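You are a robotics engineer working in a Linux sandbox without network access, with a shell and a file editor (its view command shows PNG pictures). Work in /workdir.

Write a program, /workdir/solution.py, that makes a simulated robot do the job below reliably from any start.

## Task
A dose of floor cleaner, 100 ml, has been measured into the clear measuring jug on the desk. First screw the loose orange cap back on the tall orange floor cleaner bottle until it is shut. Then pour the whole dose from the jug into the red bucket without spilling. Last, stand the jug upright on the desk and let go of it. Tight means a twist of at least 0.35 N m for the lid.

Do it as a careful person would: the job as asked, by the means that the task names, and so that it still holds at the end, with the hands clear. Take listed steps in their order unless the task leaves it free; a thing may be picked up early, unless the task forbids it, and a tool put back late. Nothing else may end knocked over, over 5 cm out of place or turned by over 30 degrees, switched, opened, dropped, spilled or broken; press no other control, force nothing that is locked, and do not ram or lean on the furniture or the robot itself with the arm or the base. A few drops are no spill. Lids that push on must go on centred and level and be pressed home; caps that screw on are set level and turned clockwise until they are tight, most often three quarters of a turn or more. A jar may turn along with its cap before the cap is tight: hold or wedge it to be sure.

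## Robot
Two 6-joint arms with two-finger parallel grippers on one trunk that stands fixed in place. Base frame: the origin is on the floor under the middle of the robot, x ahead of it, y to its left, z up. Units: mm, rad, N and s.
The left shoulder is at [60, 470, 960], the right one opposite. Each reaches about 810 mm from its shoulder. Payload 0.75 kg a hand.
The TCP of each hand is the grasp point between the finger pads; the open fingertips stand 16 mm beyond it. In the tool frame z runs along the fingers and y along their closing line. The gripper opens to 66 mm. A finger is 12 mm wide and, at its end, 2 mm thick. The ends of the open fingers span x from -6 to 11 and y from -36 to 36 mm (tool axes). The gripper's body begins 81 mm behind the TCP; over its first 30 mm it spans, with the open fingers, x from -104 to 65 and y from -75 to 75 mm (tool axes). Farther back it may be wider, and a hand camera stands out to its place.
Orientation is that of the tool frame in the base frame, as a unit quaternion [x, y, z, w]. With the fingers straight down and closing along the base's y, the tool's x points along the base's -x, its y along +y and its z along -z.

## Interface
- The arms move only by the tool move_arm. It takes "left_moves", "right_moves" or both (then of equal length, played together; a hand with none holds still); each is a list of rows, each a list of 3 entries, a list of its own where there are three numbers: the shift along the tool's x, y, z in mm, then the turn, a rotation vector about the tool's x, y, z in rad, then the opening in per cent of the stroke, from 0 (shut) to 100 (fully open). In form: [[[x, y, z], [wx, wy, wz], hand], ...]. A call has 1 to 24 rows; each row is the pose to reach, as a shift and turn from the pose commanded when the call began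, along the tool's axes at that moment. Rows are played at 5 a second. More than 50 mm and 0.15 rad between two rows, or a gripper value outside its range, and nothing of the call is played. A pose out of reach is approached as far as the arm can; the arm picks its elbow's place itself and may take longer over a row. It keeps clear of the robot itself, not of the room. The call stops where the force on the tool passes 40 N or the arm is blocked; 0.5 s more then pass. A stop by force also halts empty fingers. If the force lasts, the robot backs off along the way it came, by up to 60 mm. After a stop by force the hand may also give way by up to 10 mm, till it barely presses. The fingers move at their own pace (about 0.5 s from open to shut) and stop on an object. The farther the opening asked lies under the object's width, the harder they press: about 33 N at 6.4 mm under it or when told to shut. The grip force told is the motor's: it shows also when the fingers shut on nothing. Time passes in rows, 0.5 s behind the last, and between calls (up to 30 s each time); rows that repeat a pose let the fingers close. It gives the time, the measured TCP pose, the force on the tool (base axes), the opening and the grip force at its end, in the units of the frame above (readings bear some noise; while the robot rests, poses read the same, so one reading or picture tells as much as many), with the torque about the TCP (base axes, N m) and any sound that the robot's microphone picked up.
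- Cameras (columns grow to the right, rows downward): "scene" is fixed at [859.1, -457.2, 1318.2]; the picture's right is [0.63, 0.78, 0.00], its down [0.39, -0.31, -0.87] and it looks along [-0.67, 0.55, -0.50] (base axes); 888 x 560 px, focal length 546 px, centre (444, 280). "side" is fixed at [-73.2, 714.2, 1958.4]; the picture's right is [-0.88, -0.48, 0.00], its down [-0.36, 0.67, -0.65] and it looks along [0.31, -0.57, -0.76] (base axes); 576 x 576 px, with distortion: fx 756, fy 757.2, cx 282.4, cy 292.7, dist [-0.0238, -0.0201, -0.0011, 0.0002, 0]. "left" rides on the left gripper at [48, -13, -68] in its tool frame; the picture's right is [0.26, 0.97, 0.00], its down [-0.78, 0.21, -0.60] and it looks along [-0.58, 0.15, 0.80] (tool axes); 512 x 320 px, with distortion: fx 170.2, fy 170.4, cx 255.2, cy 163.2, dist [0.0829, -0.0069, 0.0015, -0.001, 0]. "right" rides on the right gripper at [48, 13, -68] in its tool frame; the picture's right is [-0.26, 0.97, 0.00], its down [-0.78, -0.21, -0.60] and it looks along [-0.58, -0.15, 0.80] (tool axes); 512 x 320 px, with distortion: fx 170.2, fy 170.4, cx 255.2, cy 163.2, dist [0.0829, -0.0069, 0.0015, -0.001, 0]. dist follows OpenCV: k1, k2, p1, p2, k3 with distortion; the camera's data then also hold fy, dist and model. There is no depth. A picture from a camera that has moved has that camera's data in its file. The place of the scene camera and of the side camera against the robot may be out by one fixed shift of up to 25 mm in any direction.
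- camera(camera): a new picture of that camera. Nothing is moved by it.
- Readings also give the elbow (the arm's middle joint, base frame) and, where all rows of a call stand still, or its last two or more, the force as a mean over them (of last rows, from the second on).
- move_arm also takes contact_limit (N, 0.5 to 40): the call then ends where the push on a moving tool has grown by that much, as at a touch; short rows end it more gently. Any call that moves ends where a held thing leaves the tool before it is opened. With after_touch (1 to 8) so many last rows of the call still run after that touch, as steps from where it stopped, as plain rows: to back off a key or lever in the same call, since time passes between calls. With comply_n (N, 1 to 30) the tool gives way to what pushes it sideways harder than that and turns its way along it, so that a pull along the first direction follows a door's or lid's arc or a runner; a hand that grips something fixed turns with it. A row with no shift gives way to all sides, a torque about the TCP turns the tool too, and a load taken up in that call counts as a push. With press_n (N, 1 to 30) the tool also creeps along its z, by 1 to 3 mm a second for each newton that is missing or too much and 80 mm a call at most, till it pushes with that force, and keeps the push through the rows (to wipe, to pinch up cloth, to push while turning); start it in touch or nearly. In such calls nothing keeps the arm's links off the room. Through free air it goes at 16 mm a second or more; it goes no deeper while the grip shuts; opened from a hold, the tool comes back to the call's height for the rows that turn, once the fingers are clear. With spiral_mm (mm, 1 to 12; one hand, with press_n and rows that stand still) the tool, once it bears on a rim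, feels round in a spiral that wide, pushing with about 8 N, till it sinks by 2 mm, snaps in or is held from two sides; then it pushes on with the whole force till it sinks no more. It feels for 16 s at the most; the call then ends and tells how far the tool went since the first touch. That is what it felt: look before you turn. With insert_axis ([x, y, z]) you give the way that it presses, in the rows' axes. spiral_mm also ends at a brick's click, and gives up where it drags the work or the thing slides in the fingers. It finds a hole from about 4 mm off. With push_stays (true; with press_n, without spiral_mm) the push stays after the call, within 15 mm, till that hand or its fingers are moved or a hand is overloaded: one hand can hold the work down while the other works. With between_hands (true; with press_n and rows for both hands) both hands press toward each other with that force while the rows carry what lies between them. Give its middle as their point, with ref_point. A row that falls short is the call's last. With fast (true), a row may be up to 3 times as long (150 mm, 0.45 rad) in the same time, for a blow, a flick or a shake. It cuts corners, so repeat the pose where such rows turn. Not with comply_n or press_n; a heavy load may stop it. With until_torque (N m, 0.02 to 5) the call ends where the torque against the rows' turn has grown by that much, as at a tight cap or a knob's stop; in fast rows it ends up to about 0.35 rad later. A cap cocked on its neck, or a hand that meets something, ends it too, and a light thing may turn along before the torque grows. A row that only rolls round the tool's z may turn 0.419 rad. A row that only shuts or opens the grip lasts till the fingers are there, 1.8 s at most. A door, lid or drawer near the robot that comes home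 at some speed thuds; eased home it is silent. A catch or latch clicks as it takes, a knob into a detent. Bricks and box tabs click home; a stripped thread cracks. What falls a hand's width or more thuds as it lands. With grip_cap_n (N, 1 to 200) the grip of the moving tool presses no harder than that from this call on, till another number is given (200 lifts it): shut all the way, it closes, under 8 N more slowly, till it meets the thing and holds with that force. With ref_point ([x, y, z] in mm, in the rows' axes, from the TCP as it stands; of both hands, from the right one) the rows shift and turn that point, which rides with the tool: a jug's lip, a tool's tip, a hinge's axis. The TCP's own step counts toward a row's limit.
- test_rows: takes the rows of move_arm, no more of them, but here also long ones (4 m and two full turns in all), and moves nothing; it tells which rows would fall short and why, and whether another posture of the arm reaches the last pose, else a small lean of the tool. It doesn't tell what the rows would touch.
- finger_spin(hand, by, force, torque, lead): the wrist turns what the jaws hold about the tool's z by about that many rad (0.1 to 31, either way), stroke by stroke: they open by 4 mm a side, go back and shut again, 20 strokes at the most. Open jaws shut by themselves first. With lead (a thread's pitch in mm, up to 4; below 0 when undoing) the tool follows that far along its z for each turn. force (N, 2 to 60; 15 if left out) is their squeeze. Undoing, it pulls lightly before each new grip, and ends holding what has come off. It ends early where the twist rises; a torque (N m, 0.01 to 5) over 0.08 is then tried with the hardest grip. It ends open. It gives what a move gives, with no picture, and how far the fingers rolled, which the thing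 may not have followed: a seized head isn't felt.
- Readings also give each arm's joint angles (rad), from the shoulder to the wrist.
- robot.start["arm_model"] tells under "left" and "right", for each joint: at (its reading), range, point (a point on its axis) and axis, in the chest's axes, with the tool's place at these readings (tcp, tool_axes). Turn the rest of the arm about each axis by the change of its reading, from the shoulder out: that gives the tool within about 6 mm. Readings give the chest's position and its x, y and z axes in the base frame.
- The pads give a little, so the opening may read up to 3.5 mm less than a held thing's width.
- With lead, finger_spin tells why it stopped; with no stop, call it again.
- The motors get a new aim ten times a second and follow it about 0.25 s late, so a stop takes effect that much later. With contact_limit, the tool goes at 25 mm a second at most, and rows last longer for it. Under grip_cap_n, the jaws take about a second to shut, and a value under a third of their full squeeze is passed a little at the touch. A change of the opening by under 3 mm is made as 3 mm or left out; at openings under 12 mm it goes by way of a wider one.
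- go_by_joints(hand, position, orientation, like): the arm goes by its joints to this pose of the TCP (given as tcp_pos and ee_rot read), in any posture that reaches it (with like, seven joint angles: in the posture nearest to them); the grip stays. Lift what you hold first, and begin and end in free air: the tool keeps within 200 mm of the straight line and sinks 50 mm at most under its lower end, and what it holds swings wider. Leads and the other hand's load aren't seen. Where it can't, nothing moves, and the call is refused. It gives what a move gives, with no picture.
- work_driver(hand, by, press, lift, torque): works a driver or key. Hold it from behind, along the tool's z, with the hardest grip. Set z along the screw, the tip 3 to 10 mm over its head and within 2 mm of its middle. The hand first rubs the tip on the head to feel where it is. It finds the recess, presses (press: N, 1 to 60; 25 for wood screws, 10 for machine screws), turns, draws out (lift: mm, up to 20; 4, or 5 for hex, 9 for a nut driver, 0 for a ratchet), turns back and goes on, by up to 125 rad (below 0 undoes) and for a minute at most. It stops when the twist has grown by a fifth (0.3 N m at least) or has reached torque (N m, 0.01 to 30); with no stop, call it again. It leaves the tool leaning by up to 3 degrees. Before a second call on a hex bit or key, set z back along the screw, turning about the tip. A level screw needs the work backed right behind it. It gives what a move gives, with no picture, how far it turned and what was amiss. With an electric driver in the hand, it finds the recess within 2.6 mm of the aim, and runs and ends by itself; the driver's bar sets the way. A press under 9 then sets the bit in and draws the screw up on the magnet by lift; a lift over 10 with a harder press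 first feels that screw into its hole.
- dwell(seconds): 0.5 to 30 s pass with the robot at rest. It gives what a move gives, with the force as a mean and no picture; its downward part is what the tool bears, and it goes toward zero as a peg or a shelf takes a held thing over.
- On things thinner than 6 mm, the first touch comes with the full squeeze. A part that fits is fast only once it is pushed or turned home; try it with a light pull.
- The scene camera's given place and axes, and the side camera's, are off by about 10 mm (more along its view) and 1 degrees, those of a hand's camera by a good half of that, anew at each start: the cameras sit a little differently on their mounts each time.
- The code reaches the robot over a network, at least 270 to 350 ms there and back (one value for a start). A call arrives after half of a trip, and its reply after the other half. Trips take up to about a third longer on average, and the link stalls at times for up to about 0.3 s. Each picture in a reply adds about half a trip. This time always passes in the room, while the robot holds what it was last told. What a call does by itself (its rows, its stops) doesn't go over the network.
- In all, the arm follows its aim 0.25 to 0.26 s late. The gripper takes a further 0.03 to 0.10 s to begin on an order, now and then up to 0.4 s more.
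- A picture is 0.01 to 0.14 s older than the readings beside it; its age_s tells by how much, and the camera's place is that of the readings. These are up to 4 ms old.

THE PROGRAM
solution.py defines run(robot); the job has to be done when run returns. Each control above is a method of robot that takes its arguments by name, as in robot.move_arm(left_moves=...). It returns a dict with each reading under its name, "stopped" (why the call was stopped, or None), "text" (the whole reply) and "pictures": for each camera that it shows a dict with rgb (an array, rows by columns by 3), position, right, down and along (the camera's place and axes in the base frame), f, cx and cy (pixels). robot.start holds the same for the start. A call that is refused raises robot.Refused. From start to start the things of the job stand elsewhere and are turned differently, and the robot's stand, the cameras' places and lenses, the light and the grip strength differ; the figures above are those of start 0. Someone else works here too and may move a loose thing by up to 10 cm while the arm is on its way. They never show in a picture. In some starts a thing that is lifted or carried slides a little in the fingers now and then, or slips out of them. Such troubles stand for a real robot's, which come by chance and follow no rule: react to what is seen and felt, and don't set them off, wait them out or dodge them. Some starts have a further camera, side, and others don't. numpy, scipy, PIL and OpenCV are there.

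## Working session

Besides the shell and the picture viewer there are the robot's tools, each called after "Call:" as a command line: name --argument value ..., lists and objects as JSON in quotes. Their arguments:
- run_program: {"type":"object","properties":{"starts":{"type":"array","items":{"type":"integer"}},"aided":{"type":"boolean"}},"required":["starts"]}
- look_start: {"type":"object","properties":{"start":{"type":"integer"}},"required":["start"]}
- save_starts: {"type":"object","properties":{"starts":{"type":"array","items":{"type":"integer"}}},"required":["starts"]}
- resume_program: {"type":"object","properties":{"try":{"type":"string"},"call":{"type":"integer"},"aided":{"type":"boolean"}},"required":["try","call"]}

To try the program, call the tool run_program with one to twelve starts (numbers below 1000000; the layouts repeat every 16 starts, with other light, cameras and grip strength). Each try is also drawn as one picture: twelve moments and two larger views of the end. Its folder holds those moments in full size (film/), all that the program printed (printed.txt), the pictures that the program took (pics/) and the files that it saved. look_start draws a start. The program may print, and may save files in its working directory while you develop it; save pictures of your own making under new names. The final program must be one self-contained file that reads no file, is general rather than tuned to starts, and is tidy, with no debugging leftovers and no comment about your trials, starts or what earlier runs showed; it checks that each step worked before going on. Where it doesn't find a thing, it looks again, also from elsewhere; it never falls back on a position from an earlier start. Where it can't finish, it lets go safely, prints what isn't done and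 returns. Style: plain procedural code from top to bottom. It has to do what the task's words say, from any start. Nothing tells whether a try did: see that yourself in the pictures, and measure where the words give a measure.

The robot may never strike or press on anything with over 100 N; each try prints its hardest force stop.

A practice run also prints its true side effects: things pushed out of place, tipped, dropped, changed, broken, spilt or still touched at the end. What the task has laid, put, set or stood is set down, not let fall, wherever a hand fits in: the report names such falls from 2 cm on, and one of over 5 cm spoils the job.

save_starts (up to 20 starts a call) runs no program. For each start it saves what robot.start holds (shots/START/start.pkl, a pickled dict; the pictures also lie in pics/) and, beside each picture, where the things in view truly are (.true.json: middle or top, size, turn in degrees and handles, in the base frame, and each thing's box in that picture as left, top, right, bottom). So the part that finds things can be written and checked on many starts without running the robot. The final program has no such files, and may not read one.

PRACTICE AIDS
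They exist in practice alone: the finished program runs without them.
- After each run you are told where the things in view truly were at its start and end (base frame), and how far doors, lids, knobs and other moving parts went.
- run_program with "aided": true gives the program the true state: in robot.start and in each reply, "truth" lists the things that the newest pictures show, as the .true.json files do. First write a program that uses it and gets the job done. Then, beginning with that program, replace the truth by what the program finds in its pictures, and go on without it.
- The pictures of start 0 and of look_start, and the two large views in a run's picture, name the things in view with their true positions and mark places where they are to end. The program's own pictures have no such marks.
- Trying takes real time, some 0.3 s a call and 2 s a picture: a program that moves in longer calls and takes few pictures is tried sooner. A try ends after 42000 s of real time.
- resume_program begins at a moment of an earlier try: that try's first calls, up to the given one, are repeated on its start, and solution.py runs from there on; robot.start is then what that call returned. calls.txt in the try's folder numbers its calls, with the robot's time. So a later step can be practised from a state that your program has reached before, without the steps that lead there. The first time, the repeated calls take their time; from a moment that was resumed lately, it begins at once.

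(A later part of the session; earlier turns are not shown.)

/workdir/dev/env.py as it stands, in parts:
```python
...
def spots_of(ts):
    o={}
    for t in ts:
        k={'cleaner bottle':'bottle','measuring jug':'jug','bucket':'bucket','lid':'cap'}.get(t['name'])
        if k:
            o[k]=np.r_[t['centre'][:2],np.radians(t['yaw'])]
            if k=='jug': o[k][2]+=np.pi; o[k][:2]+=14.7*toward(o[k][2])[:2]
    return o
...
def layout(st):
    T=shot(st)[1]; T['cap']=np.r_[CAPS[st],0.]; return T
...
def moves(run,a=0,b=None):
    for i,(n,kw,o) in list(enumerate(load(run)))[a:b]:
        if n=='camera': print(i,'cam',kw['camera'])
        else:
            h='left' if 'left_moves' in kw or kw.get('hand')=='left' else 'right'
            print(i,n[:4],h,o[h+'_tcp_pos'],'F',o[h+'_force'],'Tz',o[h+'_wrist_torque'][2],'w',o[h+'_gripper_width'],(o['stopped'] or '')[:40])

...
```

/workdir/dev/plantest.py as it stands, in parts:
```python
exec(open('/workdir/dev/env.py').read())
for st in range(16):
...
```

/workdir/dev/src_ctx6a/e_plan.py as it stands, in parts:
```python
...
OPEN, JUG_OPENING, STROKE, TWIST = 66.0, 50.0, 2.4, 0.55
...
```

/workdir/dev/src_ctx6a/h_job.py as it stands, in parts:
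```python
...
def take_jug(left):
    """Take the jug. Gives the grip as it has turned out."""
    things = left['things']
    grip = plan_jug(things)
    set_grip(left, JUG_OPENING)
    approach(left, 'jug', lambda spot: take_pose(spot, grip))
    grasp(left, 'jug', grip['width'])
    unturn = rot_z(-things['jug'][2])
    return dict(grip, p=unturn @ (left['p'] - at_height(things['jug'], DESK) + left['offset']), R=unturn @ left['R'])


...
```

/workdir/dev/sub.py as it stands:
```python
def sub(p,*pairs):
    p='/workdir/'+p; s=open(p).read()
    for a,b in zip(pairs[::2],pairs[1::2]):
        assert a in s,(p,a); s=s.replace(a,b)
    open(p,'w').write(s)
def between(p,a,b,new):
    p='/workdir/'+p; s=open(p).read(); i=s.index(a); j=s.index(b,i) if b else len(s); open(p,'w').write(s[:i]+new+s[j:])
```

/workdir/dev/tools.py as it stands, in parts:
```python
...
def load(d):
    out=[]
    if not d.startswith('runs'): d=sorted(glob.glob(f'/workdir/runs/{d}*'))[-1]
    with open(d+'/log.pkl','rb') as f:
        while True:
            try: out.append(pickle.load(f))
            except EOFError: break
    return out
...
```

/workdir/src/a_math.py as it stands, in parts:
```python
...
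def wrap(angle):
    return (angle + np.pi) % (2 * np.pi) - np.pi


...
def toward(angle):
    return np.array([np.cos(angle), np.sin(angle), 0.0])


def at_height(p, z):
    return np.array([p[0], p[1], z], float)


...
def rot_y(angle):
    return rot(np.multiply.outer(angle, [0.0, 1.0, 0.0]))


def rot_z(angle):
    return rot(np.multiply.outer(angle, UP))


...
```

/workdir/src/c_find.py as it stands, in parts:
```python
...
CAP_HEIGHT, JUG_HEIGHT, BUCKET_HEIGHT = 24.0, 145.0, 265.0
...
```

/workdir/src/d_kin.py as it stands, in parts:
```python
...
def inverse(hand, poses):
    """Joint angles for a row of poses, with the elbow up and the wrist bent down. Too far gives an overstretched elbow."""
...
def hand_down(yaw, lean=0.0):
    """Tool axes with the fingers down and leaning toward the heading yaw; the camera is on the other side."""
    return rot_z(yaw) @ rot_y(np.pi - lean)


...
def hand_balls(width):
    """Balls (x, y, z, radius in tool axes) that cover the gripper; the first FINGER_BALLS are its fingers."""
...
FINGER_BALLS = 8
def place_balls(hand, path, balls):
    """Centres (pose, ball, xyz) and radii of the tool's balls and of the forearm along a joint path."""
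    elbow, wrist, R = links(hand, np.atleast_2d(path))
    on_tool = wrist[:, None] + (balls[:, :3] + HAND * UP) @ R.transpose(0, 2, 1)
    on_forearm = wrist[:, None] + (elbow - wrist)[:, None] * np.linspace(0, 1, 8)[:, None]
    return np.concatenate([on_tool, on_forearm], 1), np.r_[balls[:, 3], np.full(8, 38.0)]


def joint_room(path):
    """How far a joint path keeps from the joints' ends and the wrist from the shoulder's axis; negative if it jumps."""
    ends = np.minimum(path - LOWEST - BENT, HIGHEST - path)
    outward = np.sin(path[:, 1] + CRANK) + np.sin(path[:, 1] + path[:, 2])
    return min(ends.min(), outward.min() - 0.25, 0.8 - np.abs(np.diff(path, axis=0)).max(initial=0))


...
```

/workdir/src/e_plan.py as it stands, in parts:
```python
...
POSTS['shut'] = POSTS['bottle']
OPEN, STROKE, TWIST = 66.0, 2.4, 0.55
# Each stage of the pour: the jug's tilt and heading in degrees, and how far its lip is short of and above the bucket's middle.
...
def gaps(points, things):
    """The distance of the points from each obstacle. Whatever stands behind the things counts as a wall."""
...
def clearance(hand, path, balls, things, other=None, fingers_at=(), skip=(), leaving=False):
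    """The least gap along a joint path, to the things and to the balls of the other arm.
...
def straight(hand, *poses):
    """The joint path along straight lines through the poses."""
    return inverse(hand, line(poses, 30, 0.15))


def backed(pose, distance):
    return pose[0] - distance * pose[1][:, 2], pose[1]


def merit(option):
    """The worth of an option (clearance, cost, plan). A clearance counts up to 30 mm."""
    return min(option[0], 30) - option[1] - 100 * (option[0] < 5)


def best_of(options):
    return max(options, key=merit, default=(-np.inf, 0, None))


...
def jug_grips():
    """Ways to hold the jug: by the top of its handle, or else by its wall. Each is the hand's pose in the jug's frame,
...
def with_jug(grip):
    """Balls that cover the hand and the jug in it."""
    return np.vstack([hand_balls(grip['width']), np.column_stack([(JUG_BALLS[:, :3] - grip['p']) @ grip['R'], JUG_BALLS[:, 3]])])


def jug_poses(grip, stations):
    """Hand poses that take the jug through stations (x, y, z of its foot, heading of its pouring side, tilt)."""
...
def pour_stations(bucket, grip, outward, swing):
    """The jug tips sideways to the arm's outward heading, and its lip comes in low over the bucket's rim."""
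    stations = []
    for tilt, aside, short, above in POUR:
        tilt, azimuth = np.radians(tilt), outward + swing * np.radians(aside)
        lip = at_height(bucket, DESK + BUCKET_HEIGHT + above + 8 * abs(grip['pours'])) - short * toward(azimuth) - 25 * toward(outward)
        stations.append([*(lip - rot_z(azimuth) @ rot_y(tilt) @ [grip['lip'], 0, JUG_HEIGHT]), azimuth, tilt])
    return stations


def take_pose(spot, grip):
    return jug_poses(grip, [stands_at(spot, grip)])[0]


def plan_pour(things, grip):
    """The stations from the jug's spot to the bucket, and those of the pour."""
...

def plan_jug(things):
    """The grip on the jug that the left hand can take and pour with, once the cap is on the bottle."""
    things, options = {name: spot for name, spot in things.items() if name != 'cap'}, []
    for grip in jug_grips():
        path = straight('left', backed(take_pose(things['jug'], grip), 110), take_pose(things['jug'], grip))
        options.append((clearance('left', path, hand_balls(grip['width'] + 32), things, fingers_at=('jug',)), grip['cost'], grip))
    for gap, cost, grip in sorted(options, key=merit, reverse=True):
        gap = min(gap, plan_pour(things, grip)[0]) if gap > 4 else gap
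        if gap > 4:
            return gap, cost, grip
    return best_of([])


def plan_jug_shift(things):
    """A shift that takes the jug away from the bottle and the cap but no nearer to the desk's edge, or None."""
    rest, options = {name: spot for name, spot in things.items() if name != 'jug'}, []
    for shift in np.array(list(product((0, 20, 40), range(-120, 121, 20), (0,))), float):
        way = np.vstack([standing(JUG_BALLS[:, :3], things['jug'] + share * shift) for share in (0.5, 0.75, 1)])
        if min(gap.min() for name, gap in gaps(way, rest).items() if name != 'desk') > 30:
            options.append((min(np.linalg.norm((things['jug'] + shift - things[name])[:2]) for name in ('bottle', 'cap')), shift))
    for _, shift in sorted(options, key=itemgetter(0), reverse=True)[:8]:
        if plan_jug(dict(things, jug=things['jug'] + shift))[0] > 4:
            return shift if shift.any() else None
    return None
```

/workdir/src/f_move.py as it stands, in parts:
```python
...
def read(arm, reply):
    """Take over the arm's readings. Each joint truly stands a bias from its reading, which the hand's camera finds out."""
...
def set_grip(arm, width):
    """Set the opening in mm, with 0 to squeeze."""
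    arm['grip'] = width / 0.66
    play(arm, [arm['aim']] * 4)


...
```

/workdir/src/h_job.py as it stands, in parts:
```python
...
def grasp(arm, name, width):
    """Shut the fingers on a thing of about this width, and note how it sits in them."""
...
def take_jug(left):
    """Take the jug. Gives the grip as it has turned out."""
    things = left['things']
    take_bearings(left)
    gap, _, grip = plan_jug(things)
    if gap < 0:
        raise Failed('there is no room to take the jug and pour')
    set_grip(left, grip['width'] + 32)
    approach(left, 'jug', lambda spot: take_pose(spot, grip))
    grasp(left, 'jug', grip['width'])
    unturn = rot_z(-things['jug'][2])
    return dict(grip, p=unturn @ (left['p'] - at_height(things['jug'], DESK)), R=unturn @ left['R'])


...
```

```bash
cd /workdir && cat > dev/inhand.py <<'E'
exec(open('/workdir/dev/env.py').read())
for run in sys.argv[1:]:
    L=load(run); out=[]; held=False
    for i,(n,kw,o) in enumerate(L):
        if n in('refused','camera','start'): continue
        T={t['name']:t for t in o.get('truth') or []}
        j=T.get('measuring jug'); w=o['left_gripper_width']
        if j and w<24 and o['left_grip_force']>10:
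            R=Rotation.from_quat(o['left_ee_rot']).as_matrix(); c=(np.array(j['centre'])-o['left_tcp_pos'])@R
            if not held: R0=R; held=True; out.append('F%.0f w%.1f'%(o['left_grip_force'],w))
            hand_tilt=np.degrees(np.arccos(np.clip((R@R0.T)[2,2],-1,1)))
            s='%d:%d/%.0f%s'%(i,j['tilt'],hand_tilt,c.round().astype(int).tolist())
            if len(kw.get('left_moves',[]))>5 or len(out)<2: out.append(s.replace(' ',''))
        else: held=False
    print(run[5:],' '.join(out[:2]+out[2::2]))
E
python3 dev/inhand.py runs/033_start5 runs/034_start{2,7,9,11} runs/032_start{3,4}; cat dev/plantest.py
```

```text
033_start5 F23 w2.9 165:0/0[0,60,61] 166:1/1[1,60,62] 170:34/34[3,62,65] 174:72/73[6,67,64] 176:104/107[11,73,62] 179:61/62[6,66,64] 181:1/1[2,61,62]
034_start2 F22 w3.1 392:0/0[17,68,66] 393:1/1[17,66,67] 397:34/34[12,60,64] 401:72/73[8,59,61] 403:105/106[4,54,61] 406:61/61[10,59,61] 408:2/2[16,64,68]
034_start7 F23 w2.5 195:1/0[-8,62,64] 196:1/1[-9,61,65] 200:34/34[-9,60,64] 204:71/72[-9,61,62] 206:104/106[-10,61,62] 209:61/62[-9,61,63] 211:1/0[-8,60,65]
034_start9 F31 w19.2 299:0/0[-24,-3,74] 300:4/4[-25,-2,75] 304:31/31[-27,-1,75] 308:71/71[-26,0,79] 310:104/105[-28,4,82] 313:58/59[-27,-1,78] 315:4/4[-25,2,74] 325:4/4[-25,-3,75]
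034_start11 F33 w2.6 150:1/0[3,63,63] 151:2/1[4,62,64] 155:34/35[10,69,70] 159:71/73[17,72,75] 161:105/108[25,75,74] 164:60/63[14,72,74] 166:2/3[7,63,75]
032_start3 F33 w18.2 179:1/0[-37,-5,77] 180:2/1[-38,-5,77] 184:38/34[-32,-5,82] 188:77/73[-33,-4,84] 190:110/106[-36,-1,83] 193:61/61[-38,-3,80] 195:3/2[-37,-5,76]
032_start4 F27 w21.4 398:0/0[-29,22,91] 399:7/1[-19,19,93] 403:64/35[8,6,83] 407:67/73[-32,-1,71] 409:93/107[-28,-9,65] 412:46/62[-48,2,66] 414:14/0[-43,14,84]
exec(open('/workdir/dev/env.py').read())
for st in range(16):
  try:
    T=layout(st); t=time.time()
    if st==6: T['jug'][1]=T['bucket'][1]-208
    g0,_,sh=plan_bottle_shift(T); T=dict(T,bottle=T['bottle']+sh)
    gc,_,R=plan_cap(T)
    g,c,p=plan_hold(T); ask=abs(wrap(2*(p['azimuth']-T['bottle'][2])))/2
    o='%2d room %.0f cap %2.0f lean %4.1f sh %s hold %.0f az %.0f ask %.0f dip %.2f roll %.0f mid %.1f |'%(st,g0,gc,-R[2,0],sh[:2].round(),g,np.degrees(p['azimuth']),np.degrees(ask),p['dip'],p['roll'],p['middle'])
    del T['cap']
    gj,_,g=plan_jug(T); gp,c,(carry,pour)=plan_pour(T,g)
    P=inverse('left',jug_poses(g,carry+pour))
    print(o,'pours %.0f R20 %.2f gap %.0f %.0f'%(np.degrees(g['pours']),g['R'][2,0],gj,gp),(carry[2]-carry[0])[:4],'room %.2f'%joint_room(P),'%.1fs'%(time.time()-t))
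  except Failed as e: print(o,e)
```

```bash
cd /workdir && cp -r src dev/src_ctx7 && python3 - <<'E'
exec(open('dev/sub.py').read())
between('src/e_plan.py','def jug_grips','def with_jug','''def jug_grips():
    """Ways to pinch the jug's wall; on its narrow handle it would swing. Each is the hand's pose in the jug's frame,
    with the heading there of the side to pour over, which is opposite the hand."""
    grips = []
    for pours, side, lean in product(np.radians([40, -40, 65, -65, 90, -90, 115, -115, 138, -138]), (1, -1), (0, 0.2, -0.2, 0.36, -0.36)):
        R = rot_z(pours) @ rot_y(-0.085) @ hand_down(side * np.pi / 2, lean)
        grips.append(dict(p=at_height(-58 * toward(pours), 128), R=R, pours=pours, lip=60.0, width=2.0,
                          cost=20 + 2 * abs(pours) + 20 * abs(lean)))
    return grips


''')
E
cat dev/sub.py; sed -n '/^def jug_grips/,/^def jug_poses/p' src/e_plan.py; python3 dev/plantest.py
```

```text
def sub(p,*pairs):
    p='/workdir/'+p; s=open(p).read()
    for a,b in zip(pairs[::2],pairs[1::2]):
        assert a in s,(p,a); s=s.replace(a,b)
    open(p,'w').write(s)
def between(p,a,b,new):
    p='/workdir/'+p; s=open(p).read(); i=s.index(a); j=s.index(b,i) if b else len(s); open(p,'w').write(s[:i]+new+s[j:])
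def jug_grips():
    """Ways to pinch the jug's wall; on its narrow handle it would swing. Each is the hand's pose in the jug's frame,
    with the heading there of the side to pour over, which is opposite the hand."""
    grips = []
    for pours, side, lean in product(np.radians([40, -40, 65, -65, 90, -90, 115, -115, 138, -138]), (1, -1), (0, 0.2, -0.2, 0.36, -0.36)):
        R = rot_z(pours) @ rot_y(-0.085) @ hand_down(side * np.pi / 2, lean)
        grips.append(dict(p=at_height(-58 * toward(pours), 128), R=R, pours=pours, lip=60.0, width=2.0,
                          cost=20 + 2 * abs(pours) + 20 * abs(lean)))
    return grips


def with_jug(grip):
    """Balls that cover the hand and the jug in it."""
    return np.vstack([hand_balls(grip['width']), np.column_stack([(JUG_BALLS[:, :3] - grip['p']) @ grip['R'], JUG_BALLS[:, 3]])])


def jug_poses(grip, stations):
 0 room 4 cap 35 lean  0.0 sh [0. 0.] hold 16 az -20 ask 31 dip 0.00 roll 3 mid 0.0 | pours -40 R20 0.20 gap 4 4 [-50.  50. 150.   0.] room 0.04 26.7s
 1 room 10 cap 24 lean -0.2 sh [0. 0.] hold 16 az -10 ask 8 dip 0.07 roll 0 mid 0.0 | pours -40 R20 0.20 gap 10 15 [  0.   0. 150.   0.] room 0.05 1.1s
 2 room 10 cap 16 lean -0.4 sh [ -3. -45.] hold 24 az -10 ask 10 dip 0.07 roll 3 mid 0.0 | pours -115 R20 -0.20 gap 21 25 [-30.   -20.   150.    -0.23] room 0.25 6.3s
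 3 room 21 cap 35 lean  0.2 sh [0. 0.] hold 24 az -30 ask 13 dip 0.07 roll 3 mid 0.0 | pours 40 R20 -0.20 gap 21 25 [-60.   0. 210.  -0.] room 0.25 1.1s
 4 room 16 cap 26 lean -0.4 sh [-21. -21.] hold 24 az -40 ask 12 dip 0.07 roll 3 mid 0.0 | pours 40 R20 -0.00 gap 25 25 [-30. -20. 150.   0.] room 0.21 3.5s
 5 room 11 cap 29 lean  0.2 sh [0. 0.] hold 24 az -30 ask 4 dip 0.00 roll 3 mid 0.0 | pours -115 R20 -0.35 gap 11 11 [-60.    0.  210.   -0.2] room 0.25 1.2s
 6 room 16 cap 26 lean  0.0 sh [-41.  18.] hold 16 az -20 ask 27 dip 0.07 roll 0 mid 0.0 | pours 40 R20 -0.20 gap 19 19 [-30. -20. 150.   0.] room 0.28 22.5s
 7 room 13 cap 35 lean  0.2 sh [0. 0.] hold 24 az -10 ask 19 dip 0.07 roll 3 mid 0.0 | pours -90 R20 -0.20 gap 19 25 [-60.     0.   150.    -0.64] room 0.40 1.2s
 8 room 21 cap 30 lean  0.2 sh [0. 0.] hold 24 az 0 ask 69 dip 0.07 roll 3 mid 0.0 | pours 40 R20 -0.00 gap 25 25 [  0. -25. 150.   0.] room 0.27 1.1s
 9 room 6 cap  7 lean  0.2 sh [15.  0.] hold 23 az -40 ask 72 dip 0.00 roll 0 mid 0.0 | pours 40 R20 -0.20 gap 6 6 [-60.     0.   150.    -0.03] room 0.36 15.2s
10 room 19 cap 34 lean  0.2 sh [0. 0.] hold 25 az -20 ask 81 dip 0.00 roll 0 mid 0.0 | pours 40 R20 -0.00 gap 19 19 [-60.   0. 150.   0.] room 0.29 1.0s
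11 room 20 cap 28 lean  0.2 sh [-21. -21.] hold 20 az -20 ask 63 dip 0.00 roll 0 mid 0.0 | pours -115 R20 -0.20 gap 21 25 [-60.     0.   150.    -0.31] room 0.30 10.6s
12 room 18 cap 41 lean  0.2 sh [-28. -11.] hold 18 az -50 ask 67 dip 0.07 roll 0 mid 1.6 | pours 40 R20 -0.20 gap 21 23 [-30. -20. 150.   0.] room 0.18 2.6s
13 room 7 cap 11 lean  0.0 sh [0. 0.] hold 16 az -30 ask 69 dip 0.00 roll 0 mid 0.0 | pours 40 R20 -0.20 gap 7 7 [-30.   -20.   150.    -0.11] room 0.30 16.1s
14 room 16 cap 32 lean  0.2 sh [-11. -11.] hold 24 az -20 ask 21 dip 0.07 roll 3 mid 0.0 | pours 40 R20 -0.00 gap 25 25 [-30. -20. 150.   0.] room 0.30 4.0s
15 room 19 cap 19 lean -0.2 sh [15.  0.] hold 24 az -20 ask 76 dip 0.00 roll 0 mid 0.0 | pours 40 R20 -0.00 gap 19 19 [-60.   0. 150.   0.] room 0.29 4.2s
```

```bash
cd /workdir && cat > /tmp/t.py <<'E'
exec(open('/workdir/dev/env.py').read())
for st in (0,1,9,13,5):
    T=layout(st); del T['cap']; print(st,{k:np.r_[v[:2].round(),round(np.degrees(wrap(v[2])))].astype(int).tolist() for k,v in T.items()})
    rows=[]
    for grip in jug_grips():
        path=straight('left', backed(take_pose(T['jug'], grip), 110), take_pose(T['jug'], grip))
        b=hand_balls(34); c,r=place_balls('left',path,b)
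        G={n:(g-r)[:,FINGER_BALLS*(n=='jug'):] for n,g in gaps(c,T).items()}
        w=min(G,key=lambda n:G[n].min()); 
        rows.append((min(G[w].min(),400*joint_room(path)),w,np.unravel_index(G[w].argmin(),G[w].shape)[1],400*joint_room(path),grip))
    for g,w,k,jr,grip in sorted(rows,key=itemgetter(0),reverse=True)[:5]:
        print('   take %.0f %s ball %d jr %.0f pours %.0f R20 %.2f side %d pour %.0f'%(g,w,k,jr,np.degrees(grip['pours']),grip['R'][2,0],np.sign(grip['R'][:,1]@toward(grip['pours'])),plan_pour(T,grip)[0]))
E
python3 /tmp/t.py
```

```text
0 {'bottle': [425, -145, -51], 'jug': [360, -10, 0], 'bucket': [421, 210, 99]}
   take 21 jug ball 2 jr 94 pours 40 R20 0.20 side -1 pour -33
   take 21 jug ball 3 jr 225 pours -40 R20 0.20 side 1 pour 4
   take 21 jug ball 1 jr 177 pours 40 R20 -0.20 side 1 pour 25
   take 16 jug ball 2 jr 127 pours 40 R20 0.35 side -1 pour -inf
   take 16 jug ball 1 jr 217 pours 40 R20 -0.35 side 1 pour 25
1 {'bottle': [357, -79, 162], 'jug': [360, 40, 0], 'bucket': [414, 252, -179]}
   take 16 jug ball 2 jr 118 pours 40 R20 0.35 side -1 pour -33
   take 16 jug ball 3 jr 261 pours -40 R20 0.35 side 1 pour -inf
   take 14 bottle ball 17 jr 85 pours 40 R20 0.20 side -1 pour -6
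   take 10 bucket ball 16 jr 282 pours -40 R20 0.20 side 1 pour 15
   take 2 bottle ball 18 jr 243 pours 40 R20 -0.35 side 1 pour 18
9 {'bottle': [351, -219, 68], 'jug': [317, -33, -7], 'bucket': [350, 190, -90]}
   take 21 jug ball 2 jr 79 pours 40 R20 0.20 side -1 pour -33
   take 21 jug ball 1 jr 184 pours 40 R20 -0.20 side 1 pour 6
   take 16 jug ball 2 jr 110 pours 40 R20 0.35 side -1 pour -33
   take 16 jug ball 1 jr 223 pours 40 R20 -0.35 side 1 pour 19
   take 16 jug ball 2 jr 158 pours 65 R20 0.35 side -1 pour -30
13 {'bottle': [386, -197, -141], 'jug': [310, -10, 0], 'bucket': [340, 200, 5]}
   take 21 jug ball 1 jr 205 pours 40 R20 -0.20 side 1 pour 7
   take 21 jug ball 1 jr 73 pours 65 R20 -0.20 side 1 pour -0
   take 21 jug ball 2 jr 134 pours 40 R20 0.20 side -1 pour -33
   take 21 jug ball 2 jr 73 pours 65 R20 0.20 side -1 pour -30
   take 16 jug ball 2 jr 177 pours 65 R20 0.35 side -1 pour -30
5 {'bottle': [423, -118, -34], 'jug': [456, 34, 173], 'bucket': [398, 248, -179]}
   take 18 bottle ball 6 jr 24 pours -115 R20 -0.20 side 1 pour -6
   take 16 bottle ball 5 jr 24 pours -115 R20 0.20 side -1 pour -77
   take 16 jug ball 2 jr 162 pours -115 R20 0.35 side -1 pour -inf
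   take 16 jug ball 1 jr 162 pours -115 R20 -0.35 side 1 pour 11
   take 13 bucket ball 17 jr 215 pours -138 R20 -0.35 side 1 pour 10
```

```bash
cd /workdir && python3 - <<'E'
exec(open('dev/sub.py').read())
between('src/e_plan.py','def plan_jug(things)','def plan_jug_shift','''def plan_jug(things):
    """The grip on the jug that the left hand can take and pour with, once the cap is on the bottle."""
    things, takes, options = {name: spot for name, spot in things.items() if name != 'cap'}, [], []
    for grip in jug_grips():
        path = straight('left', backed(take_pose(things['jug'], grip), 110), take_pose(things['jug'], grip))
        takes.append((clearance('left', path, hand_balls(JUG_OPENING), things, fingers_at=('jug',)), grip['cost'], grip))
    for take in sorted(takes, key=merit, reverse=True):
        if take[0] > 0 and merit(take) > merit(best_of(options)):
            options.append((min(take[0], plan_pour(things, take[2])[0]), *take[1:]))
    return best_of(options)


''')
sub('src/e_plan.py',"OPEN, STROKE, TWIST = 66.0, 2.4, 0.55","OPEN, JUG_OPENING, STROKE, TWIST = 66.0, 34.0, 2.4, 0.55",
"""        grips.append(dict(p=at_height(-58 * toward(pours), 128), R=R, pours=pours, lip=60.0, width=2.0,
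                          cost=20 + 2 * abs(pours) + 20 * abs(lean)))""",
"""        grips.append(dict(p=at_height(-58 * toward(pours), 128), R=R, pours=pours, cost=2 * abs(pours) + 20 * abs(lean)))""",
"hand_balls(grip['width']), np.col","hand_balls(2), np.col","[grip['lip'], 0, JUG_HEIGHT]","[60, 0, JUG_HEIGHT]")
sub('src/h_job.py',"set_grip(left, grip['width'] + 32)","set_grip(left, JUG_OPENING)","grasp(left, 'jug', grip['width'])","grasp(left, 'jug', 2)")
E
python3 dev/plantest.py | cut -c1-12,72-
cat > /tmp/t.py <<'E'
exec(open('/workdir/dev/env.py').read())
for st in (13,1,5):
    T=layout(st); del T['cap']; g,_,grip=plan_jug(T); _,_,(carry,pour)=plan_pour(T,grip)
    path=inverse('left',jug_poses(grip,carry)+jug_poses(grip,pour)); c,r=place_balls('left',path,with_jug(grip)); del T['jug']
    print(st,len(path),400*joint_room(path),{n:(round((x-r).min()),np.unravel_index((x-r).argmin(),x.shape),round((x-r)[0].min())) for n,x in gaps(c,T).items()})
E
python3 /tmp/t.py | sed 's/np.int64//g'
```

```text
 0 room 16 coll 3 mid 0.0 | pours 40 R20 -0.20 gap 21 25 [-60.     0.   150.    -0.01] room 0.38 1.0s
 1 room 10 cll 0 mid 0.0 | pours -40 R20 0.20 gap 10 15 [  0.   0. 150.   0.] room 0.05 1.2s
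 2 room 10 c07 roll 3 mid 0.0 | pours -115 R20 -0.20 gap 21 25 [-30.   -20.   150.    -0.23] room 0.25 6.5s
 3 room 21 coll 3 mid 0.0 | pours 40 R20 -0.20 gap 21 25 [-60.   0. 210.  -0.] room 0.25 1.1s
 4 room 16 c07 roll 3 mid 0.0 | pours 40 R20 -0.00 gap 25 25 [-30. -20. 150.   0.] room 0.21 3.5s
 5 room 11 cll 3 mid 0.0 | pours -115 R20 -0.35 gap 11 11 [-60.    0.  210.   -0.2] room 0.25 1.4s
 6 room 19 coll 3 mid 0.0 | pours 40 R20 -0.20 gap 19 19 [-30. -20. 150.   0.] room 0.28 1.3s
 7 room 13 coll 3 mid 0.0 | pours -90 R20 -0.20 gap 19 25 [-60.     0.   150.    -0.64] room 0.40 1.2s
 8 room 21 cl 3 mid 0.0 | pours 40 R20 -0.00 gap 25 25 [  0. -25. 150.   0.] room 0.27 1.2s
 9 room 12 c roll 0 mid 0.0 | pours 40 R20 -0.35 gap 16 19 [-30. -20. 150.   0.] room 0.28 7.1s
10 room 19 coll 0 mid 0.0 | pours 40 R20 -0.00 gap 19 19 [-60.   0. 150.   0.] room 0.29 1.0s
11 room 20 c00 roll 0 mid 0.0 | pours -115 R20 -0.20 gap 21 25 [-60.     0.   150.    -0.31] room 0.30 10.5s
12 room 18 c07 roll 0 mid 1.6 | pours 40 R20 -0.20 gap 21 23 [-30. -20. 150.   0.] room 0.18 2.6s
13 room 11 coll 0 mid 0.0 | pours 40 R20 -0.35 gap 16 20 [  0.   -25.   210.    -0.11] room 0.11 1.4s
14 room 16 c07 roll 3 mid 0.0 | pours 40 R20 -0.00 gap 25 25 [-30. -20. 150.   0.] room 0.30 3.9s
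15 room 19 c roll 0 mid 0.0 | pours 40 R20 -0.00 gap 19 19 [-60.   0. 150.   0.] room 0.29 4.1s
13 40 42.94373070991395 {'desk': (25, ((0), (22)), 25), 'platform': (26, ((1), (53)), 26), 'background': (114, ((0), (52)), 114), 'bottle': (97, ((3), (30)), 106), 'bucket': (20, ((14), (33)), 36)}
1 42 20.392143071543067 {'desk': (25, ((0), (22)), 25), 'platform': (76, ((0), (53)), 76), 'background': (132, ((1), (52)), 132), 'bottle': (24, ((0), (49)), 24), 'bucket': (5, ((0), (16)), 5)}
5 41 98.61237528283652 {'desk': (25, ((0), (26)), 25), 'platform': (143, ((18), (29)), 184), 'background': (-12, ((0), (53)), -12), 'bottle': (38, ((0), (18)), 38), 'bucket': (11, ((5), (50)), 43)}
```

```bash
cd /workdir && cat runs/034_start9/printed.txt; cat >> dev/env.py <<'E'
def story(run,a=0,b=None,what=('lid','cleaner bottle')):
    for i,(n,kw,o) in list(enumerate(load(run)))[a:b]:
        if n=='refused': print(i,'refused',o[:80]); continue
        T={t['name']:t for t in o.get('truth') or []}
        s=' '.join('%s %s y%s t%s'%(w.split()[-1][:3],str(np.round(T[w]['centre']).astype(int).tolist()).replace(' ',''),T[w].get('yaw'),T[w].get('tilt')) for w in what if w in T)
        if n=='camera': print(i,'cam',kw['camera'][0],s); continue
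        h='left' if 'left_moves' in kw or kw.get('hand')=='left' else 'right'
        print(i,h[0].upper()+str(len(kw.get(h+'_moves',[]))),*[str(np.round(o[h+k]).astype(int).tolist()).replace(' ','') for k in ('_tcp_pos','_force')],'q2 %.2f'%o[h+'_joint angles'][3],'w%.0f'%o[h+'_gripper_width'],'STOP' if o['stopped'] else '',s)
E
python3 -c "
exec(open('dev/env.py').read())
story('runs/034_start9',128,143); story('runs/034_start9',186,194);  story('runs/034_start9',238,272)"
```

```text
 bottle#18 w33.9; f8; cap#54 w38.2; f13 u16 s-0 z986 t25; f9 u-1 s-1 z973 t0; hook True #98
 !140 the force on the tool ;Trouble in screwing the cap tight: the right arm was stopped on its way.
 !192 the force on the tool ;Trouble in screwing the cap tight: the right arm was stopped on its way.
 2.08! 0.49! 0.32! jug#299 w19.2; blue 1.00; blue 0.79; f7;The cap is tight, the dose is in the bucket and the jug stands on the desk.
128 R3 [377,-184,1037] [4,4,7] q2 1.31 w66  lid [377,-181,973] y-104.0 t0 bot [376,-181,854] y75.0 t0
129 R2 [379,-188,1033] [2,4,8] q2 1.33 w66  lid [377,-181,973] y-104.0 t0 bot [376,-181,854] y75.0 t0
130 R2 [376,-190,1032] [-5,-5,0] q2 1.33 w66  lid [377,-181,973] y-104.0 t0 bot [377,-181,854] y75.0 t0
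131 R2 [378,-187,1034] [-5,-5,-4] q2 1.32 w66  lid [377,-181,972] y-104.0 t0 bot [377,-181,854] y75.0 t0
132 cam r lid [377,-181,972] y-104.0 t0 bot [377,-181,854] y75.0 t0
133 R3 [382,-188,1001] [2,3,8] q2 1.42 w66  lid [377,-181,973] y-104.0 t0 bot [377,-181,854] y75.0 t0
134 R2 [378,-189,997] [8,7,3] q2 1.43 w66  lid [377,-181,973] y-104.0 t0 bot [377,-181,854] y75.0 t0
135 R2 [378,-189,997] [3,3,0] q2 1.43 w66  lid [377,-181,973] y-104.0 t0 bot [377,-181,854] y75.0 t0
136 R2 [379,-188,999] [-6,-5,-6] q2 1.42 w66  lid [377,-181,973] y-104.0 t0 bot [377,-181,854] y75.0 t0
137 R4 [380,-187,995] [10,8,24] q2 1.45 w66  lid [377,-181,972] y-104.0 t0 bot [377,-181,854] y75.0 t0
138 R2 [380,-188,995] [4,2,24] q2 1.45 w66  lid [377,-181,972] y-104.0 t0 bot [377,-181,854] y75.0 t0
139 R2 [380,-188,995] [6,3,34] q2 1.45 w66  lid [376,-181,972] y-104.0 t0 bot [376,-181,854] y75.0 t0
140 R2 [380,-188,995] [2,1,4] q2 1.45 w66 STOP lid [377,-181,973] y-104.0 t0 bot [377,-181,854] y76.0 t0
141 R4 [380,-188,996] [2,2,4] q2 1.45 w66  lid [377,-181,973] y-104.0 t0 bot [377,-181,854] y76.0 t0
142 R4 [378,-190,1066] [-15,-12,-11] q2 1.22 w66  lid [377,-181,973] y-103.0 t0 bot [377,-181,854] y76.0 t0
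186 R3 [379,-189,1001] [2,3,8] q2 1.43 w66  lid [378,-184,973] y-103.0 t1 bot [377,-183,854] y77.0 t1
187 R2 [380,-190,998] [-2,-2,2] q2 1.43 w66  lid [378,-184,973] y-103.0 t1 bot [377,-183,854] y77.0 t1
188 R2 [378,-190,998] [-4,-3,-2] q2 1.43 w66  lid [378,-184,973] y-103.0 t1 bot [377,-183,854] y77.0 t1
189 R2 [380,-189,998] [-3,-2,-2] q2 1.43 w66  lid [378,-184,973] y-103.0 t1 bot [377,-183,854] y77.0 t1
190 R4 [380,-189,995] [8,10,23] q2 1.45 w66  lid [378,-183,973] y-102.0 t1 bot [377,-183,854] y77.0 t1
191 R2 [380,-189,995] [10,11,32] q2 1.46 w66  lid [378,-183,973] y-102.0 t1 bot [377,-183,854] y77.0 t1
192 R2 [379,-189,995] [2,1,5] q2 1.46 w66 STOP lid [378,-183,973] y-102.0 t1 bot [377,-183,854] y77.0 t1
193 R4 [380,-189,996] [2,2,4] q2 1.46 w66  lid [379,-183,973] y-102.0 t1 bot [377,-183,854] y77.0 t1
238 R2 [379,-190,999] [-3,-1,-8] q2 1.43 w66  lid [377,-183,973] y-102.0 t0 bot [377,-183,854] y77.0 t0
239 R4 [379,-190,991] [-1,-1,10] q2 1.45 w66  lid [377,-183,973] y-102.0 t0 bot [377,-182,854] y77.0 t0
240 R2 [379,-189,991] [11,6,22] q2 1.46 w66  lid [377,-183,973] y-102.0 t0 bot [377,-182,854] y77.0 t0
241 R2 [379,-189,991] [7,4,25] q2 1.46 w66  lid [377,-183,973] y-102.0 t0 bot [377,-182,854] y77.0 t0
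242 R2 [379,-190,991] [10,6,29] q2 1.46 w66  lid [377,-182,973] y-102.0 t0 bot [377,-182,854] y77.0 t0
243 R2 [378,-190,991] [3,1,24] q2 1.46 w66  lid [376,-183,973] y-102.0 t0 bot [376,-182,854] y77.0 t0
244 R2 [378,-190,991] [2,-1,27] q2 1.46 w66  lid [376,-183,973] y-102.0 t0 bot [376,-182,854] y77.0 t0
245 R4 [378,-189,985] [5,3,24] q2 1.46 w38  lid [377,-182,972] y-102.0 t0 bot [376,-182,854] y77.0 t0
246 R24 [378,-189,984] [3,2,5] q2 1.47 w38 STOP lid [378,-184,971] y137.0 t1 bot [378,-183,854] y76.0 t1
247 R4 [380,-193,984] [-3,-7,1] q2 1.47 w55  lid [383,-182,972] y139.0 t1 bot [380,-182,855] y77.0 t1
248 R19 [369,-177,985] [-2,11,2] q2 1.46 w56  lid [374,-186,972] y138.0 t1 bot [376,-184,855] y76.0 t1
249 R4 [372,-178,986] [-1,8,0] q2 1.46 w36  lid [376,-187,972] y139.0 t1 bot [373,-187,855] y76.0 t1
250 R24 [374,-179,986] [3,3,3] q2 1.46 w35 STOP lid [371,-190,971] y117.0 t1 bot [370,-189,854] y76.0 t1
251 R4 [374,-179,986] [3,1,2] q2 1.46 w56  lid [371,-190,971] y117.0 t1 bot [370,-189,854] y76.0 t1
252 R6 [374,-179,986] [-3,-2,-1] q2 1.46 w56  lid [371,-190,971] y117.0 t1 bot [370,-189,854] y76.0 t1
253 R4 [373,-178,987] [1,2,5] q2 1.46 w36  lid [377,-187,972] y117.0 t2 bot [374,-187,855] y77.0 t1
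254 R24 [371,-176,987] [3,3,2] q2 1.46 w32 STOP lid [372,-190,971] y116.0 t1 bot [371,-189,854] y76.0 t1
255 R4 [371,-176,987] [3,2,4] q2 1.46 w56  lid [372,-190,971] y116.0 t1 bot [371,-189,854] y76.0 t1
256 R4 [372,-176,987] [-4,-1,-1] q2 1.46 w56  lid [372,-190,971] y116.0 t1 bot [371,-189,854] y76.0 t1
257 R4 [372,-176,987] [-1,-2,-1] q2 1.46 w56  lid [372,-190,971] y116.0 t1 bot [371,-189,854] y76.0 t1
258 R4 [371,-181,1065] [-2,-1,-11] q2 1.24 w56  lid [372,-190,971] y116.0 t1 bot [371,-189,854] y76.0 t1
259 R24 [237,-445,1175] [10,2,10] q2 1.64 w56  lid [372,-190,971] y116.0 t1 bot [371,-189,854] y76.0 t1
260 R1 [237,-445,1174] [8,2,9] q2 1.65 w56  lid [372,-190,971] y116.0 t1 bot [371,-189,854] y76.0 t1
261 R4 [236,-445,1174] [6,0,4] q2 1.65 w66  lid [372,-190,971] y116.0 t1 bot [371,-189,854] y76.0 t1
262 L4 [387,-192,950] [-4,10,1] q2 0.74 w66  lid [370,-188,971] y116.0 t0 bot [370,-188,854] y76.0 t0
263 L5 [311,-158,969] [6,-26,-8] q2 1.20 w66  lid [370,-188,971] y116.0 t0 bot [370,-188,854] y76.0 t0
264 L24 [452,252,1211] [12,-15,8] q2 1.32 w66  lid [370,-188,971] y116.0 t0 bot [370,-188,854] y76.0 t0
265 L24 [232,424,1204] [5,-3,5] q2 1.57 w66  lid [370,-188,971] y116.0 t0 bot [370,-188,854] y76.0 t0
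266 L4 [232,424,1204] [6,-3,4] q2 1.57 w66  lid [370,-188,971] y116.0 t0 bot [370,-188,854] y76.0 t0
267 L5 [239,428,1195] [0,-2,9] q2 1.59 w66  lid [370,-188,971] y116.0 t0 bot [370,-188,854] y76.0 t0
268 cam s lid [370,-188,971] y116.0 t0 bot [370,-188,854] y76.0 t0
269 cam s lid [370,-188,971] y116.0 t0 bot [370,-188,854] y76.0 t0
270 R17 [320,-217,1121] [-10,-12,-9] q2 1.35 w66  lid [370,-188,971] y116.0 t0 bot [370,-188,854] y76.0 t0
271 cam r lid [370,-188,971] y116.0 t0 bot [370,-188,854] y76.0 t0
```

View /workdir/runs/034_start9/film.png

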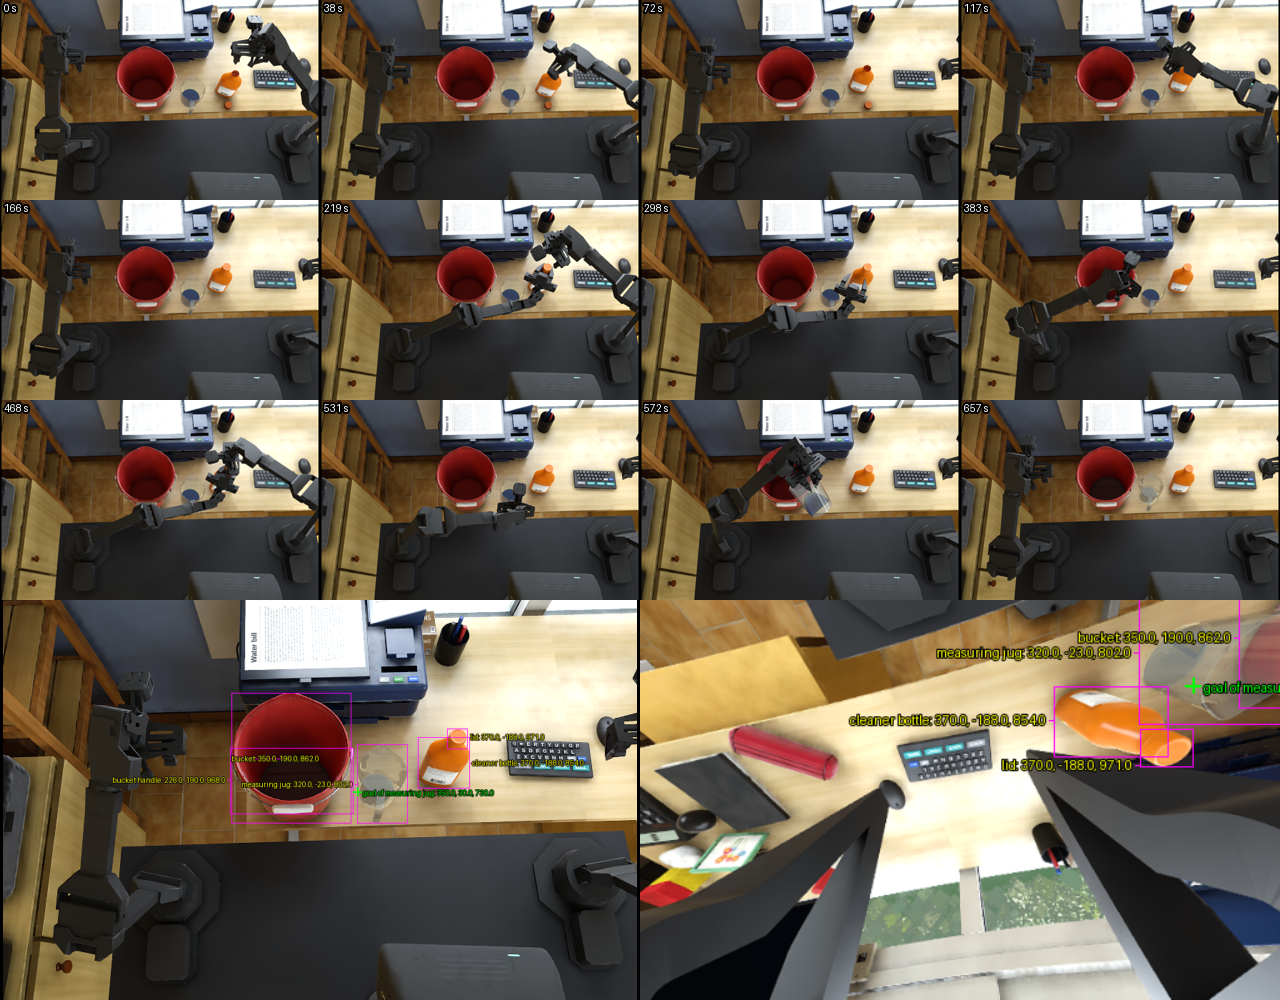

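```bash
cd /workdir && python3 dev/trace.py runs/034_start9 '
looks(200,247)
_s=stroke
def stroke(r,t):
    l=r["other"]; print("right p",r["p"].round(),"z",r["R"][:,2].round(2),"y",r["R"][:,1].round(2),"left p",l["p"].round(),"z",l["R"][:,2].round(2),"x",l["R"][:,0].round(2),"w",l["width"],"shut",r["things"]["shut"].round(1),"q",r["q"].round(2),l["q"].round(2)); raise StopIteration("x")
'; python3 -c "
exec(open('dev/env.py').read())
L=load('runs/034_start9')
for i in (246,250,254): print(i,L[i][2]['stopped'],L[i][2]['right_wrist_torque'],L[i][2]['left_wrist_torque'],L[i][2]['left_force'],L[i][2]['left_gripper_width'])
print([t for t in L[254][2]['truth'] if t['name']=='lid'])"
```

```text
Trouble in screwing the cap tight: the right arm was stopped on its way.
Trouble in screwing the cap tight: the right arm was stopped on its way.
205 r  fix [-7 -4 -2] [ 5  8 -6] b [ -4   6  14 -14 -57  47] shu[ 9 -5] buc[17 -5] jug[11 -6]-0.01
207 r  fix [2 1 0] [-3 -3  3] b [ -5   7  12 -18 -54  43] shu[ 6 -6] buc[16 -7] jug[10 -8]-0.02
210 l  fix [ 0 -1  0] [ 2 -7 -7] b [ 11  22  -8 -54 -11 -21] buc[17 -5] jug[ 9 -6]-0.01
212 l  fix [0 0 0] [-3  8  6] b [  9  23 -10 -47 -10 -16] shu[ 5 -4] buc[17 -5] jug[10 -6]-0.02
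216 l shut fix [2 1 4] [-8 -4 10] b [  6  17 -10 -45  -1 -16] shu[  7 -12]
222 l shut fix [-3 -1 -4] [ 3  7 -7] b [ 10  20  -8 -44  -7 -12] shu[  9 -10]
231 r shut fix [-2  1  1] [-1 -3  3] b [  0   3  13 -21 -53  45] shu[10 -5] buc[ 18 -10]
235 r shut fix [0 1 0] [ 1 -4  1] b [  2   3  13 -22 -57  45] shu[11 -5] buc[ 19 -11]
right p [ 387. -188.  985.] z [ 0.    0.01 -1.  ] y [-0.94 -0.33 -0.01] left p [ 387. -191.  933.] z [ 0.87 -0.49 -0.07] x [-0.06  0.04 -1.  ] w 43.8 shut [ 387.9 -187.1    1.3] q [ 0.71  0.26  1.47  0.    1.4  -1.2 ] [ 1.3   1.13  0.75 -1.78  0.8   1.92]
end: x
246 stopped in row 24 (right hand): the torque grew by the amount asked; the commanded pose is now the measured one [-0.16, 0.06, -0.07] [0.09, 0.2, -0.26] [4.4, -13.8, -1.4] 38.4
250 stopped in row 12 (right hand): the torque grew by the amount asked; the commanded pose is now the measured one [-0.43, 0.35, -0.32] [0.1, 0.24, 0.15] [2.6, -10.6, 0.1] 33.4
254 stopped in row 8 (right hand): the torque grew by the amount asked; the commanded pose is now the measured one [0.05, 0.85, -0.04] [-0.38, -0.73, -0.06] [-4.0, 12.0, -0.1] 33.1
[{'name': 'lid', 'centre': [372.0, -190.0, 971.0], 'size': [40.0, 40.0, 24.0], 'yaw': 116.0, 'tilt': 1, 'foot_top_z': [959.0, 984.0]}]
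```

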